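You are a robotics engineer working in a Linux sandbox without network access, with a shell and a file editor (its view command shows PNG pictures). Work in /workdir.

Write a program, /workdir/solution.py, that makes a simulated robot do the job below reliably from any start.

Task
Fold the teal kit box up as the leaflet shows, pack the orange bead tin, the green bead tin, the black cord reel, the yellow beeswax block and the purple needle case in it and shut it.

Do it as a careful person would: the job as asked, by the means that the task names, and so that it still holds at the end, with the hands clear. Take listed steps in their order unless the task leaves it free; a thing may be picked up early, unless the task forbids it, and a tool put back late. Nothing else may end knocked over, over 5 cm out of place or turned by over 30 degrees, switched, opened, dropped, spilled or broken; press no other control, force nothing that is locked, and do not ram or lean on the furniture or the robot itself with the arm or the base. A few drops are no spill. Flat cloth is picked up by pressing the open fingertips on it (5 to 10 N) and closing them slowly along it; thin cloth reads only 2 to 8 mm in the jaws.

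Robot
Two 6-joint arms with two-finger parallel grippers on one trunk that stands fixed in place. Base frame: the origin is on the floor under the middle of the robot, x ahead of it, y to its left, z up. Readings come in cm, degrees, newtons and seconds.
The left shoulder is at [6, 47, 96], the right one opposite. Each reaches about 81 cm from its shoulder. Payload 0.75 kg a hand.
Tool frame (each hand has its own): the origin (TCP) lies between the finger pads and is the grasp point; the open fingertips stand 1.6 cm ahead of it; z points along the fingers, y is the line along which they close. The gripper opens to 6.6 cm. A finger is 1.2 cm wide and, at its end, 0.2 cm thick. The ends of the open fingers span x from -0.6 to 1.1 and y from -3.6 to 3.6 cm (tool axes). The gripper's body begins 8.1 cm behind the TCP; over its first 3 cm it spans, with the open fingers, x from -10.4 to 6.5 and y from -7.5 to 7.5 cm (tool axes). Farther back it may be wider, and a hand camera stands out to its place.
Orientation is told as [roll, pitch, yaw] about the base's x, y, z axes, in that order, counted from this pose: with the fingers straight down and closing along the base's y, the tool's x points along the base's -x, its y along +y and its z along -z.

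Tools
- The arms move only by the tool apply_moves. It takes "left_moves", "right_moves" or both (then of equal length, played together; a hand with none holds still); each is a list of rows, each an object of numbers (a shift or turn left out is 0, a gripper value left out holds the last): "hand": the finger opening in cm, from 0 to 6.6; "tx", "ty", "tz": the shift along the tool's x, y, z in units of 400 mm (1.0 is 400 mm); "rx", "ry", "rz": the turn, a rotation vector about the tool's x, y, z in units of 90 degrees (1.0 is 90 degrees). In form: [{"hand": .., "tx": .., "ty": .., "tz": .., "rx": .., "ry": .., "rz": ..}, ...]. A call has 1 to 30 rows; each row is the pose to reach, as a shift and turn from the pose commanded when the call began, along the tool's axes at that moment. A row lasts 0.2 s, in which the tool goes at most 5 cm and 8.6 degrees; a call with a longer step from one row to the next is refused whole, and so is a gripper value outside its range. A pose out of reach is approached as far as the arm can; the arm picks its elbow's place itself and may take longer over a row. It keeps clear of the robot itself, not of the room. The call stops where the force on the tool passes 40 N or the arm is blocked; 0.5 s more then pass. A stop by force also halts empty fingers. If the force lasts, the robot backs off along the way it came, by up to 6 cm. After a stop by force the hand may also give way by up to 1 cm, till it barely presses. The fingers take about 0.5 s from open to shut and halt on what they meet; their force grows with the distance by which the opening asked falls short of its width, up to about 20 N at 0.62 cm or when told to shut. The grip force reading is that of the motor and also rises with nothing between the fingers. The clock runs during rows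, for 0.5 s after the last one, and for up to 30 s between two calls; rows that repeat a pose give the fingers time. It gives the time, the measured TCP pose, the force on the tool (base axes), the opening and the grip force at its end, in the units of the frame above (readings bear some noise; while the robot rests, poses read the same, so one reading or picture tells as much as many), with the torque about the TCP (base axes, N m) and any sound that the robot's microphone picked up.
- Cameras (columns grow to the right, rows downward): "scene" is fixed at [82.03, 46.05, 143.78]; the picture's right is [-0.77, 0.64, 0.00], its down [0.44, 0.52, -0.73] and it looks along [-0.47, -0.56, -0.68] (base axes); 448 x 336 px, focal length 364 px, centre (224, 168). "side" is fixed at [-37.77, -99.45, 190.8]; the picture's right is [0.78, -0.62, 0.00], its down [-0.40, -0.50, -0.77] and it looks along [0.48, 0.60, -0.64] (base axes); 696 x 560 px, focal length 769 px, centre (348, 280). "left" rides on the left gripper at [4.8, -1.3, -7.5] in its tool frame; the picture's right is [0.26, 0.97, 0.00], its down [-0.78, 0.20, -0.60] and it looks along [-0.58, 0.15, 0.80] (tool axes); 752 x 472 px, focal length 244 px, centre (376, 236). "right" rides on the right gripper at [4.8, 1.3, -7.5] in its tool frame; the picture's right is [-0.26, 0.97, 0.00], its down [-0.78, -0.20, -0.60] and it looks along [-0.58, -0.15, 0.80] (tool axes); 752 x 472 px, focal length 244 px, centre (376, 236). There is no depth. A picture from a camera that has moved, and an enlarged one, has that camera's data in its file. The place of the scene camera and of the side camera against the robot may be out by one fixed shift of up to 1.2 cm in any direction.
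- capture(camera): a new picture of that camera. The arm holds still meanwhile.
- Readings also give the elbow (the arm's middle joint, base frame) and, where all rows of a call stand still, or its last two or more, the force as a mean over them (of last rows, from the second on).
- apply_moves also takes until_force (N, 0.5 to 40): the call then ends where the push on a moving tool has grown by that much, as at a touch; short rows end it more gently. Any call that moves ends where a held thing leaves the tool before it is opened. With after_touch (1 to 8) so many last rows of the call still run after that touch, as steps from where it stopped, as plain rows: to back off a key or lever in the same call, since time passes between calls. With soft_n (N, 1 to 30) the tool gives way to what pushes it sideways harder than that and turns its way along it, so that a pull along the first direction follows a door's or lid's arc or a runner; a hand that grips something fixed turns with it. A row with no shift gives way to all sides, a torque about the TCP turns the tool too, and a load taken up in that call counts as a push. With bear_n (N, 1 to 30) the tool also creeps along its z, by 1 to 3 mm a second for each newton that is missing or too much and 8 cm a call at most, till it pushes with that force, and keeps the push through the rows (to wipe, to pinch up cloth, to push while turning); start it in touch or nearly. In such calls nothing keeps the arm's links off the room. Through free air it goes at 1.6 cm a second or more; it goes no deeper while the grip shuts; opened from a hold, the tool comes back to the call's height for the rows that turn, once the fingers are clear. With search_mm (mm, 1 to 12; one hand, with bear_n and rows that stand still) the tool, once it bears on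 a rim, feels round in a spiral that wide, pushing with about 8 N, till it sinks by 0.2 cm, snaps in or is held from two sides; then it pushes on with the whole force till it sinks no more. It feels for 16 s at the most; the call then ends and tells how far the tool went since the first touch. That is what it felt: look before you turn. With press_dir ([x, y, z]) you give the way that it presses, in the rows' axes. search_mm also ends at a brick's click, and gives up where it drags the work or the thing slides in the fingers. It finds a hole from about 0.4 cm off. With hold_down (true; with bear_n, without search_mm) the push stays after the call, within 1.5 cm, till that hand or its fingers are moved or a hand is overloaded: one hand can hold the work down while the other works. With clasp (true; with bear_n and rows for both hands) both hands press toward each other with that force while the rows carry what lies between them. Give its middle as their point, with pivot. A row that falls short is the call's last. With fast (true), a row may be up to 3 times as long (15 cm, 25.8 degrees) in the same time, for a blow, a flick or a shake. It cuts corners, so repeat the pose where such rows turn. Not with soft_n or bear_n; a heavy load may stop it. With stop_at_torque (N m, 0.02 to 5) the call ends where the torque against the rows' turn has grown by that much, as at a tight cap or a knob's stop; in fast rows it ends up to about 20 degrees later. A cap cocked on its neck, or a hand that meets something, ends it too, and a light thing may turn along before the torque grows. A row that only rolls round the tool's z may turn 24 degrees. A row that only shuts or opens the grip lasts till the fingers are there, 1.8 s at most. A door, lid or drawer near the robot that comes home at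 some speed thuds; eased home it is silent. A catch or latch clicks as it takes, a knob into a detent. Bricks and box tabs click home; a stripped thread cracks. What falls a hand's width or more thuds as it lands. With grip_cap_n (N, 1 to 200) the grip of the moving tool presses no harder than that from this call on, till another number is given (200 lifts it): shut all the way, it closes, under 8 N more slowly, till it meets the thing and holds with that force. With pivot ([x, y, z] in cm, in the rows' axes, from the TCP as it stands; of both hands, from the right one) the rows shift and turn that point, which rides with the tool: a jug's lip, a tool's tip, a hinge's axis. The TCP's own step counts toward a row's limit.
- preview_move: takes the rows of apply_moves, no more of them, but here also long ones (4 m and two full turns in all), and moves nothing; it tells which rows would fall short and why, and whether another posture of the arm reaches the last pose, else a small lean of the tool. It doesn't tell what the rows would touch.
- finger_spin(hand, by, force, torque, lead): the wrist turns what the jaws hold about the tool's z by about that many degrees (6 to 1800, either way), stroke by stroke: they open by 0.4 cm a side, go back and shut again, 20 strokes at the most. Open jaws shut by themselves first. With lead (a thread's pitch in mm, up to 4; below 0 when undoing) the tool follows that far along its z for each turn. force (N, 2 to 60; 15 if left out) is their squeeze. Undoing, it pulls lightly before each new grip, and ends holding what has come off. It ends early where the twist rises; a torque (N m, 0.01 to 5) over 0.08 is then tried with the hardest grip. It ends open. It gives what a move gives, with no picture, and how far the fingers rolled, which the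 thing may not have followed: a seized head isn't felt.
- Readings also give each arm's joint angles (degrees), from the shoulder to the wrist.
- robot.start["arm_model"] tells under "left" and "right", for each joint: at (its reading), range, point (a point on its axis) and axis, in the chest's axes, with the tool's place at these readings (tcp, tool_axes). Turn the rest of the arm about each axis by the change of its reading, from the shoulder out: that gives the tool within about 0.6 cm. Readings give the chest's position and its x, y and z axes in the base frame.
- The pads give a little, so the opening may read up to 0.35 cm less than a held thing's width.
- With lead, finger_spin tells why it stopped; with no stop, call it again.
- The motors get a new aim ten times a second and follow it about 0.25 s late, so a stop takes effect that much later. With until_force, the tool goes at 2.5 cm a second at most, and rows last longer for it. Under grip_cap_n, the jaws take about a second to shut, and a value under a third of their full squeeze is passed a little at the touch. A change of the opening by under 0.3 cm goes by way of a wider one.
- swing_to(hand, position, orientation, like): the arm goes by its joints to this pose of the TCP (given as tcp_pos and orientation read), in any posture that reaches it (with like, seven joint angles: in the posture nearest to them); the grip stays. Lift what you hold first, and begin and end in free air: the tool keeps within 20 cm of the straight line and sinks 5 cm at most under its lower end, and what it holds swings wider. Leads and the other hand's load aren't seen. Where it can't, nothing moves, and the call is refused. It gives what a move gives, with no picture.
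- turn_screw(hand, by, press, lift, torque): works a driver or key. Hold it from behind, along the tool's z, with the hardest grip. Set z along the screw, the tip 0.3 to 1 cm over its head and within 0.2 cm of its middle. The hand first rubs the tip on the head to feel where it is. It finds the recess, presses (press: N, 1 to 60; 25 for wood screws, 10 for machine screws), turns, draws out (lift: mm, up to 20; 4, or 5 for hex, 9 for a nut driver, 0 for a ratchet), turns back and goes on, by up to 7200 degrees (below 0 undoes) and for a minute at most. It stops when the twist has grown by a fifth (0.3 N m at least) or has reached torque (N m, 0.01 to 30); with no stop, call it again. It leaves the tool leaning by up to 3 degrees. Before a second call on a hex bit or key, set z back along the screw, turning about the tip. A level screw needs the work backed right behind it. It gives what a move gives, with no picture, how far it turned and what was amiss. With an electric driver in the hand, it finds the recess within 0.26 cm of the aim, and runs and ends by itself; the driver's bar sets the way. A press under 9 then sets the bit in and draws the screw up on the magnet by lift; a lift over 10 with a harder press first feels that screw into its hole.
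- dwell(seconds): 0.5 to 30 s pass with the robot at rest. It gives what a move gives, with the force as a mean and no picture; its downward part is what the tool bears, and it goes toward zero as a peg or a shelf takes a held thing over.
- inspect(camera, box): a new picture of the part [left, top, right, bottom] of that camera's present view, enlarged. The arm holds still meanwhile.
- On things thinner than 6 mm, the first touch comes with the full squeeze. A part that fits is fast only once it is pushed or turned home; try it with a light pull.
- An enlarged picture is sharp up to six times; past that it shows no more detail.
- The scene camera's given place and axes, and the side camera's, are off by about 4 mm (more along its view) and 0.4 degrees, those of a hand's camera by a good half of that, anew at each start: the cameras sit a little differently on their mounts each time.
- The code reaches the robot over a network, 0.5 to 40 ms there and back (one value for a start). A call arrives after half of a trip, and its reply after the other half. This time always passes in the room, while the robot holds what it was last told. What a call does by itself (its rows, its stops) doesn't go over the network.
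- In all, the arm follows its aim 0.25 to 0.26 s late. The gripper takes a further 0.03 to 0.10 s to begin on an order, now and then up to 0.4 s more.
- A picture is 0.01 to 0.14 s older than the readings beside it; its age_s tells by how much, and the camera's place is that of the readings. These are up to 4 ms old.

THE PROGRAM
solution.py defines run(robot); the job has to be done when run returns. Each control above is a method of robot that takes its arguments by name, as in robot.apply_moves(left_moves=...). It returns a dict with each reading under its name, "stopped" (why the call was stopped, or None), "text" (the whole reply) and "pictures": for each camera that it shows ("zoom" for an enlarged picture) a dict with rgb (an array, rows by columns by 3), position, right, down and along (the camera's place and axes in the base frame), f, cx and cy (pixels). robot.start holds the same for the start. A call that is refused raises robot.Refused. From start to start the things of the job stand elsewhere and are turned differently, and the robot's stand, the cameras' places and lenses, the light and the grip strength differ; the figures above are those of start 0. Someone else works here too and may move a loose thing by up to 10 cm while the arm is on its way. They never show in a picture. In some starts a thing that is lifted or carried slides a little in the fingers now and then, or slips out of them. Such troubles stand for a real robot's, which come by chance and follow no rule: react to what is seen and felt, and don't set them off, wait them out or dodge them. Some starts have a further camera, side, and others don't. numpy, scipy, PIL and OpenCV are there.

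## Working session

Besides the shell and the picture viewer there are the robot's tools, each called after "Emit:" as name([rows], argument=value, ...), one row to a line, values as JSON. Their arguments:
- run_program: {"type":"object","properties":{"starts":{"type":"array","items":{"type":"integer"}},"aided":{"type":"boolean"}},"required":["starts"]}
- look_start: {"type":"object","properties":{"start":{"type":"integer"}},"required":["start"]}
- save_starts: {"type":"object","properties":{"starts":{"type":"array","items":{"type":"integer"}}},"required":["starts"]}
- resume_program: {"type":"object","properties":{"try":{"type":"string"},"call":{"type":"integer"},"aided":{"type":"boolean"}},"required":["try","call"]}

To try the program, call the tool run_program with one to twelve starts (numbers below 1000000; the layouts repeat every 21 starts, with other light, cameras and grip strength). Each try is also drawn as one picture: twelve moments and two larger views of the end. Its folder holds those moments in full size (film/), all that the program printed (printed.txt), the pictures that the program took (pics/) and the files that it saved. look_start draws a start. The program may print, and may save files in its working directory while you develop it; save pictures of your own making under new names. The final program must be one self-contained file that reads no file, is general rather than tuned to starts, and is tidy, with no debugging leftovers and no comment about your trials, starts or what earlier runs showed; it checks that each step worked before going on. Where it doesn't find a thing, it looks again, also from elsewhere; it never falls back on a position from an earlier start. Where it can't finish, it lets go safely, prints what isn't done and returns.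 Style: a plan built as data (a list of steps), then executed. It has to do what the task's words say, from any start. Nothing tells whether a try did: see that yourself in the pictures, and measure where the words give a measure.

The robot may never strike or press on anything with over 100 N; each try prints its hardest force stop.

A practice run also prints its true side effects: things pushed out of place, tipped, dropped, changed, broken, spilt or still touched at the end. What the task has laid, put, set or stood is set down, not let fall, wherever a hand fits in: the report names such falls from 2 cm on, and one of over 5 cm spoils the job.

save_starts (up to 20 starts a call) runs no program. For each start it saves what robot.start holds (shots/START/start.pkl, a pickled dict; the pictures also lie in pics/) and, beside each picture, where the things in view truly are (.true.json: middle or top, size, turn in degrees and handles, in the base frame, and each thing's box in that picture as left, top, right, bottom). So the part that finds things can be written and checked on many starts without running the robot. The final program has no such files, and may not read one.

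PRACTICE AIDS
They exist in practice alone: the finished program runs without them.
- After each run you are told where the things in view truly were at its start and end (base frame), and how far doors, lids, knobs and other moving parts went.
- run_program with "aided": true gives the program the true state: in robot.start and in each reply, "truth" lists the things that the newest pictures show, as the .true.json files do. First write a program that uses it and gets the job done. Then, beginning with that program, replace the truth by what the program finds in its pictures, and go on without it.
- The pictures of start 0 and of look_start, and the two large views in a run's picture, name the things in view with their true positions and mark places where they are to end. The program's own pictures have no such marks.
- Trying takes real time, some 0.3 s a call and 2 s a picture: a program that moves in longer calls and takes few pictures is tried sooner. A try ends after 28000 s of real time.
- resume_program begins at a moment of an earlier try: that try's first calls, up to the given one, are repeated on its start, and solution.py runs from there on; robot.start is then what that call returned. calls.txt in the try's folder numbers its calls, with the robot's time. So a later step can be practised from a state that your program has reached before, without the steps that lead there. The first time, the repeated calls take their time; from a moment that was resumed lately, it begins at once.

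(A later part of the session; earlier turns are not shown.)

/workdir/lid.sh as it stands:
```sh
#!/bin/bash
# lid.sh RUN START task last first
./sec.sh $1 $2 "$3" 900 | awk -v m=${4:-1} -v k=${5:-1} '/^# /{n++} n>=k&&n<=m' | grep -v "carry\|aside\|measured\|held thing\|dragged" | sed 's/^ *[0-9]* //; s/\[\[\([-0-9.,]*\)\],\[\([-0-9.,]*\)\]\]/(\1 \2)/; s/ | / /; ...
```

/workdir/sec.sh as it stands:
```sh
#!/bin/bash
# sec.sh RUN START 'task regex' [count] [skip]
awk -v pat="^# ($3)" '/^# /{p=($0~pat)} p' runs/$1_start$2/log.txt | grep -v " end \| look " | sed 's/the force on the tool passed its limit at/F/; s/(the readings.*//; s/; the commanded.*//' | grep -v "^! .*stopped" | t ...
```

```bash
cd /workdir && for s in 13; do echo "== $s"; ./lid.sh 091 $s 'lid' 1 | sed 's/BW[0-9]* LID/L/; s/@.*//; s/LS90 LF90//; s/RS90 RF90//' | grep -v "^route\|^hold" | head -12; done;  for s in 14; do echo "== $s"; ./lid.sh 091 $s 'lid' 2 | sed 's/ LID/ L/; s/LS90 LF90//; s/RS90 RF90//' | grep -v "^route\|^hold"; done; ./sec.sh 091 14 'black' 20
```

```text
== 13
# lid call 754 t=1320
variant edge
over (-3.7,17.5 0.9,12.9) w6.6 g0 F-4/20 L37 FL43 
bend (-3.4,15.6 0.9,12.4) w5.4 g10 F-1/20 L38 FL46 
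bend (-3.4,14.5 0.9,12.8) w4.6 g0 F-0/20 L41 FL45 
bend (-3.2,13.0 0.6,12.6) w3.9 g0 F1/24 L40 FL52 
bend (-2.5,12.7 1.1,12.5) w3.7 g0 F-1/24 L39 FL43 
bend (-2.1,13.1 0.8,12.3) w3.1 g1 F-2/24 L38 FL9 
bend (-1.4,13.7 0.8,12.6) w2.5 g1 F0/23 L37 FL-18 
lead 126 (-6.6,11.9 -4.1,12.0) LW94 RW99 w2.5 g1 F2/23 L47 FL-10 
lead 144 (-9.4,9.2 -7.0,10.1) LW94 RW99 w2.5 g1 F3/22 L52 FL-8 
lead 158 (-10.9,6.6 -8.8,8.0) LW94 RW99 w2.4 g2 F2/-5 L67 FL-9 
== 14
# lid call 605 t=1051
variant tip
over (-5.0,17.9 -0.3,13.4) w6.6 g0 F0/18 BW37 L6 FL54 @33.6,15.1,-2
bend (-3.0,17.1 -0.2,14.0) w4.1 g0 F-4/18 BW37 L7 FL67 @33.6,15.1,-2
bend (-3.3,16.6 -0.4,14.1) w3.7 g1 F-2/17 BW37 L8 FL78 @33.6,15.1,-2
bend (-3.4,16.3 -0.4,14.1) w3.7 g1 F-1/17 BW37 L8 FL84 @33.6,15.1,-2
bend (-3.4,16.0 -0.5,14.2) w3.4 g0 F4/17 BW37 L8 FL88 @33.6,15.1,-2
bend (-3.0,15.2 -0.4,13.7) w2.9 g3 F2/19 BW37 L8 FL111 @33.6,15.1,-2
bend (-2.6,15.2 -0.4,13.9) w2.5 g3 F1/22 BW37 L8 FL114 @33.7,15.2,-2
lead 126 (-7.9,12.3 -5.4,12.3) LW99 RW96 w2.5 g2 F3/22 BW37 L34 FL113 @33.7,15.2,-1
lead 144 (-9.8,9.3 -7.5,10.1) LW99 RW96 w2.5 g2 F3/22 BW37 L58 FL112 @33.7,15.2,-1
lead 158 (-10.7,6.6 -8.6,8.0) LW99 RW96 w2.5 g2 F3/-5 BW37 L73 FL104 @33.5,15.5,-2
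lead 168 (-10.9,5.1 -9.1,6.8) LW99 RW96 w2.4 g0 F4/0 BW37 L82 FL91 @33.5,16.0,-2
! lid: the lid doesn't follow the fingers
= est BW86 L81 FL73  LB85 LW99  RB85 RW97 @33.7,16.3,-1
= tru BW86 L82 FL91  LB89 LW99  RB89 RW95 @33.5,16.0,-2
# lid call 675 t=1133
variant edge
over (-15.7,5.1 -9.2,4.7) w6.5 g0 F3/22 BW86 L92 FL88 @33.5,16.0,-2
STOP stopped in row 9 (left hand): F 40 N 
STOP stopped in row 2 (right hand): F 40 N 
STOP stopped in row 2 (right hand): F 40 N 
= est BW87 L90 FL64  LB85 LW99  RB85 RW97 @33.7,16.5,-1
= tru BW87 L91 FL88  LB89 LW99  RB89 RW95 @33.5,16.1,-2
# black cord reel call 588 t=1028
  590 measured left [28.12,-5.5,77.27] [28.76,-5.25,56.98] [34.78,4.99,-345.68] w6.59 g0 F-0/2 |  @33.2,2.5,-31 t0
  594 carry 2.54 w2.54 g10 F2/1 |  @33.5,3.0,-33 t0
  595 carry 2.54 w2.54 g10 F-4/1 |  @33.5,3.0,-33 t0
  596 carry 2.54 w2.54 g10 F-3/1 |  @33.5,3.0,-33 t0
= est FW90 WT83 IW96 BW36 FL55 LS90 LF90 LB86 LW99 RS90 RF90 RB85 RW95 @33.9,3.4,-32
= tru FW89 WT95 IW84 BW37 FL54 LS90 LF90 LB86 LW99 RS90 RF90 RB85 RW96 @33.5,3.0,-33 t0
```

```bash
cd /workdir && for s in 0 13 2 1 3 5 6 8 10 12 14; do echo "== $s $(grep -B3 '^# back wall' runs/091_start$s/log.txt | grep '= tru' | head -1 | grep -o '[LR][BS][0-9]*' | tr '\n' ' ')"; ./lid.sh 091 $s 'back wall' 2 | grep -v "route\|^#\|est" | sed 's/LS[0-9]* LF[0-9]* //; s/RS[0-9]* RF[0-9]* //; s/BW-*[0-9]* LID/L/' | tr '\n' ';' | cut -c1-420; echo; done
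```

```text
== 0 LS90 LB83 RS90 RB86 
hold [-0.1,-0.0,-0.3] 20.9 w3.5 g0 F21/2 L0 FL55 @33.4,20.0,0;grip (17.1,1.7 17.3,1.6) w0.2 g20 F2/21 L0 FL59 @33.4,20.0,0;raised (-4.4,17.1 -4.2,17.3) w0.2 g20 F1/19 L43 FL29 @33.7,19.6,-1 t5;= tru L19 FL49 LB84 LW99 RB87 RW98 @33.6,19.3,-1;hold [-0.1,-0.3,-0.6] 21.0 w3.4 g0 F21/2 L19 FL49 @33.6,19.3,-1;grip (12.7,11.6 12.9,11.6) w0.2 g20 F2/20 L18 FL49 @33.6,19.3,-1;raised (-4.2,17.1 -4.1,17.2) w0.2 g20 F0/19 L34 F

== 13 LS89 LB85 RS89 RB84 
hold [0.1,-0.2,-0.2] 19.7 w3.4 g0 F20/1 L-0 FL55 @33.2,12.2,-10;grip (17.1,1.8 17.2,1.7) w0.1 g33 F2/20 L1 FL58 @33.2,12.2,-10;raised (-4.1,17.3 -4.0,17.5) w0.1 g33 F1/19 L49 FL29 @33.3,11.7,-10 t7;= tru L21 FL50 LB85 LW94 RB84 RW99 @33.2,11.2,-11;hold [-0.2,-0.1,-0.2] 22.4 w3.5 g0 F22/1 L21 FL50 @33.2,11.2,-11;grip (13.3,10.6 13.5,10.6) w0.1 g33 F2/22 L20 FL50 @33.2,11.2,-10;raised (-4.0,17.0 -3.9,17.1) w0.1 g34 F-1

== 2 LS89 LB80 RS90 RB88 
hold [-0.2,-0.2,-0.7] 20.0 w3.4 g0 F20/3 L0 FL59 @36.7,14.6,-9;grip (17.3,1.7 17.4,1.6) w0.1 g33 F2/19 L1 FL59 @36.6,14.5,-9;raised (-4.2,17.2 -4.1,17.3) w0.1 g33 F1/18 L39 FL26 @36.9,14.9,-9 t7;= tru L18 FL45 LB82 LW99 RB88 RW103 @37.0,14.9,-9;

== 1 LS89 LB86 RS89 RB86 
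hold [-0.5,-0.8,-1.0] 15.1 w3.5 g0 F15/2 L-0 FL56 @36.6,5.7,-40;hold [0.1,-0.1,-0.4] 17.9 w3.5 g0 F18/0 L-0 FL56 @36.5,5.5,-41;grip (17.0,1.8 17.2,1.7) w0.1 g29 F4/18 L-0 FL57 @36.5,5.5,-41;raised (-4.2,17.2 -4.1,17.3) w0.1 g29 F0/18 L12 FL36 @36.6,5.5,-41 t1;= tru BW40 FL52 LB86 LW99 RB87 RW98 @36.4,5.4,-41;

== 3 LS89 LB84 RS90 RB88 
hold [-0.1,-0.3,-0.3] 22.6 w3.5 g0 F23/2 L0 FL55 @35.8,6.2,-40;grip (17.2,1.9 17.4,1.8) w0.2 g20 F2/22 L1 FL58 @35.8,6.2,-40;raised (-4.0,17.1 -3.9,17.3) w0.2 g20 F1/20 L12 FL37 @35.8,6.3,-40 t1;= tru BW40 FL52 LB86 LW100 RB89 RW96 @35.9,6.4,-40;

== 5 LS89 LB83 RS90 RB85 
hold [0.1,-0.0,-0.1] 21.8 w3.4 g0 F22/2 L0 FL55 @36.2,7.8,-40;grip (16.9,1.5 17.1,1.4) w0.2 g23 F2/20 L0 FL58 @36.2,7.8,-40;raised (-4.3,17.5 -4.2,17.6) w0.2 g23 F1/19 L10 FL38 @36.1,7.5,-40 t2;= tru BW38 FL53 LB85 LW99 RB86 RW98 @35.8,7.2,-40;

== 6 LS88 LB88 RS88 RB84 
heard click, click;hold [-0.0,-0.1,-0.2] 17.9 w3.5 g0 F18/3 L0 FL56 @35.7,15.8,0;grip (17.1,1.7 17.3,1.6) w0.1 g33 F2/20 L0 FL58 @35.7,15.9,0;raised (-4.2,17.2 -4.0,17.3) w0.1 g33 F0/18 L12 FL37 @35.8,15.9,-1 t1;= tru BW39 FL52 LB89 LW99 RB85 RW103 @35.8,15.9,-1;

== 8 LS89 LB85 RS89 RB84 
hold [-0.1,-0.1,-0.1] 22.9 w3.5 g0 F23/2 L0 FL55 @33.7,4.1,-30;grip (16.9,1.7 17.1,1.6) w0.2 g20 F2/22 L1 FL58 @33.7,4.1,-30;raised (-4.3,17.2 -4.1,17.4) w0.2 g21 F2/17 L10 FL38 @33.6,3.8,-30 t2;= tru BW38 FL53 LB86 LW99 RB85 RW98 @33.4,3.3,-31;

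== 10 LS90 LB84 RS89 RB83 
! back wall: the black cord reel isn't in the hand;= tru FL56 LB84 LW100 RB83 RW99 @58.4,38.9,109;hold [-0.0,0.0,-0.1] 22.4 w3.4 g0 F22/3 L-0 FL56 @39.7,16.0,-10;grip (17.0,1.7 17.2,1.6) w0.2 g24 F2/22 L0 FL58 @39.7,16.0,-10;raised (-4.0,17.1 -3.9,17.2) w0.2 g24 F-1/22 L12 FL36 @39.8,16.1,-10 t2;= tru BW39 FL51 LB85 LW100 RB84 RW99 @39.8,16.1,-10;

== 12 LS88 LB82 RS88 RB86 
STOP stopped in row 4 (left hand): F 45 N ;= tru FL55 LB82 LW98 RB86 RW100 @51.3,14.7,30;heard click, click;hold [-0.1,-0.0,-0.4] 19.8 w3.4 g0 F20/1 L0 FL54 @36.2,15.5,-1;grip (16.8,1.5 17.0,1.4) w0.2 g29 F7/21 L-0 FL56 @36.2,15.5,-1;raised (-4.4,17.1 -4.3,17.3) w0.1 g29 F0/19 L13 FL36 @36.4,15.6,-2 t1;= tru BW40 FL52 LB85 LW98 RB87 RW100 @36.3,15.4,-2;

== 14 LS89 LB85 RS90 RB83 
hold [-0.0,0.1,-0.1] 18.2 w3.5 g0 F18/1 L0 FL56 @33.8,3.8,-30;grip (16.7,1.8 16.9,1.7) w0.2 g33 F6/16 L-0 FL57 @33.7,3.5,-31;raised (-4.6,17.3 -4.5,17.5) w0.1 g33 F-0/17 L11 FL37 @33.8,3.5,-31 t2;= tru BW38 FL54 LB86 LW99 RB85 RW96 @33.6,3.1,-32;
```

```bash
cd /workdir && for s in 2 13 12 8 3 6; do echo "== $s"; ./sec.sh 091 $s '.* back ear' 60 | grep "swept\|down\|tru\|STOP" | sed 's/^ *[0-9]* //; s/ t0//; s/= tru.* \(LS[0-9]*\).* \(LB[-0-9]*\).* \(RS[0-9]*\).* \(RB[-0-9]*\).*/=> \1 \2 \3 \4/; s/\(down.*\) w.*|/\1/; s/\(swept.*\) @.*/\1/' | paste - - - | cut -c1-150; done
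```

```text
== 2
down [-0.77,0.2,-0.39] LB-11 @47.0,27.0,-149	swept w0.67 g2 F25/-0 | LB134	=> LS81 LB79 RS78 RB-8
down [-0.8,0.21,-0.37] LB79 @46.6,27.2,-149	swept w0.59 g22 F24/-0 | LB135	=> LS78 LB80 RS78 RB-8
down [-0.69,0.22,-0.38] LB80 @46.4,27.4,-149	swept w0.78 g6 F26/-0 | LB136	=> LS76 LB80 RS78 RB-8
down [-0.64,0.21,-0.39] LB80 @46.1,27.8,-148	STOP stopped in row 21 (left hand): the held thing left the tool	swept w0.63 g2 F24/0 | LB132
=> LS77 LB80 RS78 RB-8	down [-0.34,0.1,-0.15] RB-8 @45.8,28.2,-147	swept w0.61 g2 F25/0 | RB148
=> LS77 LB80 RS74 RB89	down [-0.49,0.42,-0.41] LB80 @38.6,18.6,139	swept w0.82 g4 F27/1 | LB129
=> LS89 LB80 RS89 RB88	down [-0.46,0.5,-0.39] LB80 @39.6,18.4,136	swept w0.69 g4 F27/0 | LB130
=> LS89 LB80 RS89 RB88		
== 13
down [-0.25,0.2,-0.32] LB-9 @37.0,27.9,-115	swept w0.75 g3 F30/0 | LB143	=> LS80 LB85 RS79 RB-9
down [-0.28,0.04,-0.35] RB-9 @32.9,24.9,0	swept w0.58 g1 F35/-1 | RB139	=> LS86 LB85 RS80 RB82
down [-0.17,0.15,-0.28] RB82 @32.7,24.9,0	STOP stopped in row 20 (left hand): F 40 N 	=> LS86 LB85 RS76 RB83
down [-0.24,0.17,-0.28] RB83 @33.2,24.7,0	swept w0.71 g19 F28/-0 | RB141	=> LS86 LB85 RS71 RB84
== 12
down [-0.0,0.26,-0.12] LB-6 @44.0,21.6,72	swept w0.65 g2 F32/0 | LB136	=> LS76 LB81 RS83 RB-10
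down [-0.29,0.04,-0.11] LB81 @43.8,21.8,72	swept w0.81 g22 F29/0 | LB141	=> LS67 LB83 RS83 RB-10
down [-0.21,0.16,0.0] RB-10 @43.8,21.8,72	swept w0.81 g3 F32/-0 | RB146	=> LS67 LB83 RS78 RB87
== 8
down [-0.36,0.53,-0.31] LB-0 @38.1,13.1,-130	swept w0.77 g2 F26/0 | LB140	=> LS77 LB83 RS75 RB-7
down [-0.33,0.54,-0.26] LB83 @38.0,13.7,-130	swept w0.88 g9 F26/0 | LB144	=> LS70 LB86 RS75 RB-7
down [-0.31,0.26,-0.15] RB-7 @37.6,14.4,-130	swept w0.63 g2 F25/0 | RB145	=> LS70 LB85 RS77 RB85
== 3
down [-0.37,0.17,-0.16] LB-9 @43.1,24.1,-125	swept w0.73 g1 F25/-1 | LB145	=> LS78 LB86 RS78 RB-8
down [-0.11,0.38,-0.12] RB-8 @43.0,24.4,-124	swept w0.66 g1 F27/1 | RB143	=> LS78 LB86 RS80 RB84
down [-0.28,0.16,-0.16] RB84 @42.6,24.4,-124	swept w0.68 g4 F26/0 | RB150	=> LS78 LB86 RS71 RB89
== 6
down [-0.31,0.36,-0.11] LB-9 @39.9,15.7,-86	swept w0.60 g3 F25/-1 | LB150	=> LS69 LB89 RS77 RB-8
down [-0.66,0.23,-0.33] RB-8 @39.4,16.5,-87	swept w0.73 g3 F28/0 | RB141	=> LS69 LB89 RS78 RB84
down [-0.63,0.29,-0.25] RB84 @38.7,16.8,-87	swept w0.65 g26 F24/-0 | RB143	=> LS69 LB89 RS73 RB85
```

```bash
cd /workdir && wc -l src/* && cat dev/extra.py && cat mk.py
```

```text
   349 src/a_core.py
   341 src/b_box.py
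   244 src/c_room.py
   606 src/d_tasks.py
   545 src/e_job.py
  2085 total
_n2=Job.note
def _note2(s,*v):
    if v[0] in('over','lead','pressed') or v[0]=='bend' and isinstance(s.cur,Shut):
        r=s.robot.capture(camera='right'); cv2.imwrite('r%d.png'%s.robot.n,r['pictures']['right']['rgb'][::,::,::-1])
    if v[0] in('roll','upright','narrow'):
        v=(*v[:2],_true(s.robot,['left side','left front ear','right side','right front ear']).split('@')[0],*v[2:])
    if v[0] in('lead','home','pressed'):
        v=(*v,_true(s.robot,['left wing','right wing']).split('@')[0])
    _n2(s,*v)
Job.note=_note2
_w=Shut.work
def _work(s,job,section):
    tip=int(job.robot.start['right_tcp_pos'][0]*100)%3==0 and job.box['lid']<16
    for k in ('STEEP','PUSH','FIRST','BENDING'): s.__dict__.pop(k,None)
    if tip: s.STEEP,s.PUSH,s.FIRST,s.BENDING=93,3.5,(2.8,1.7,0),((90,2.8,2.2,0),(112,2.7,2.6,0),Shut.HOLDING)
    LOG.append('variant '+('tip' if tip else 'edge'))
    return _w(s,job,section)
Shut.work=_work
_bf=Shut.bend_flap
def _bend(s,job,section,direction):
    if 'FIRST' in s.__dict__:
        spot=along_card(*s.links(section.box,direction),(-1.7,0))
        job.left.settle(section.outer(spot,-56,WIDE),within=0.2,tries=1); job.left.move(section.outer(spot,-56,5.6),section.outer(spot,-56,4.8),hold=1)
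    return _bf(s,job,section,direction)
Shut.bend_flap=_bend
#!/usr/bin/env python3
"""mk.py final | mk.py STOP [LIMIT] [try:ck ...]"""
import sys,glob,base64,py_compile,os,time,re
os.chdir('/workdir'); s=''.join(open(f).read() for f in sorted(glob.glob('src/*.py')))
if sys.argv[1]!='final':
    a=sys.argv[1:]; cks={}
    for item in a[2:]:
        t,n=item.split(':'); log=open(f'runs/{t}/log.txt').read()
        T=float(re.search(rf'^# .* call {n} t=(\d+)',log,re.M)[1])
        calls=[l.split() for l in open(f'runs/{t}/calls.txt') if l[0].isdigit()]
        c=[int(c[0]) for c in calls if abs(float(c[1])-T)<1.2 and c[3] in('inspect','capture')]
        cks[T]=(c[-1],base64.b64encode(open(f'runs/{t}/ck_{n}.pkl','rb').read()).decode()); print(t,'call',c[-1])
    s+=f'\nSTOP={a[0]}\nLIMIT={a[1] if len(a)>1 else 3000}\nCKS={cks!r}\n'+open('dev/harness.py').read()
    if os.path.exists('dev/extra.py'): s+=open('dev/extra.py').read()
open('solution.py','w').write(s); py_compile.compile('solution.py',doraise=True); print(time.strftime('%H:%M'),len(s.splitlines()))
```

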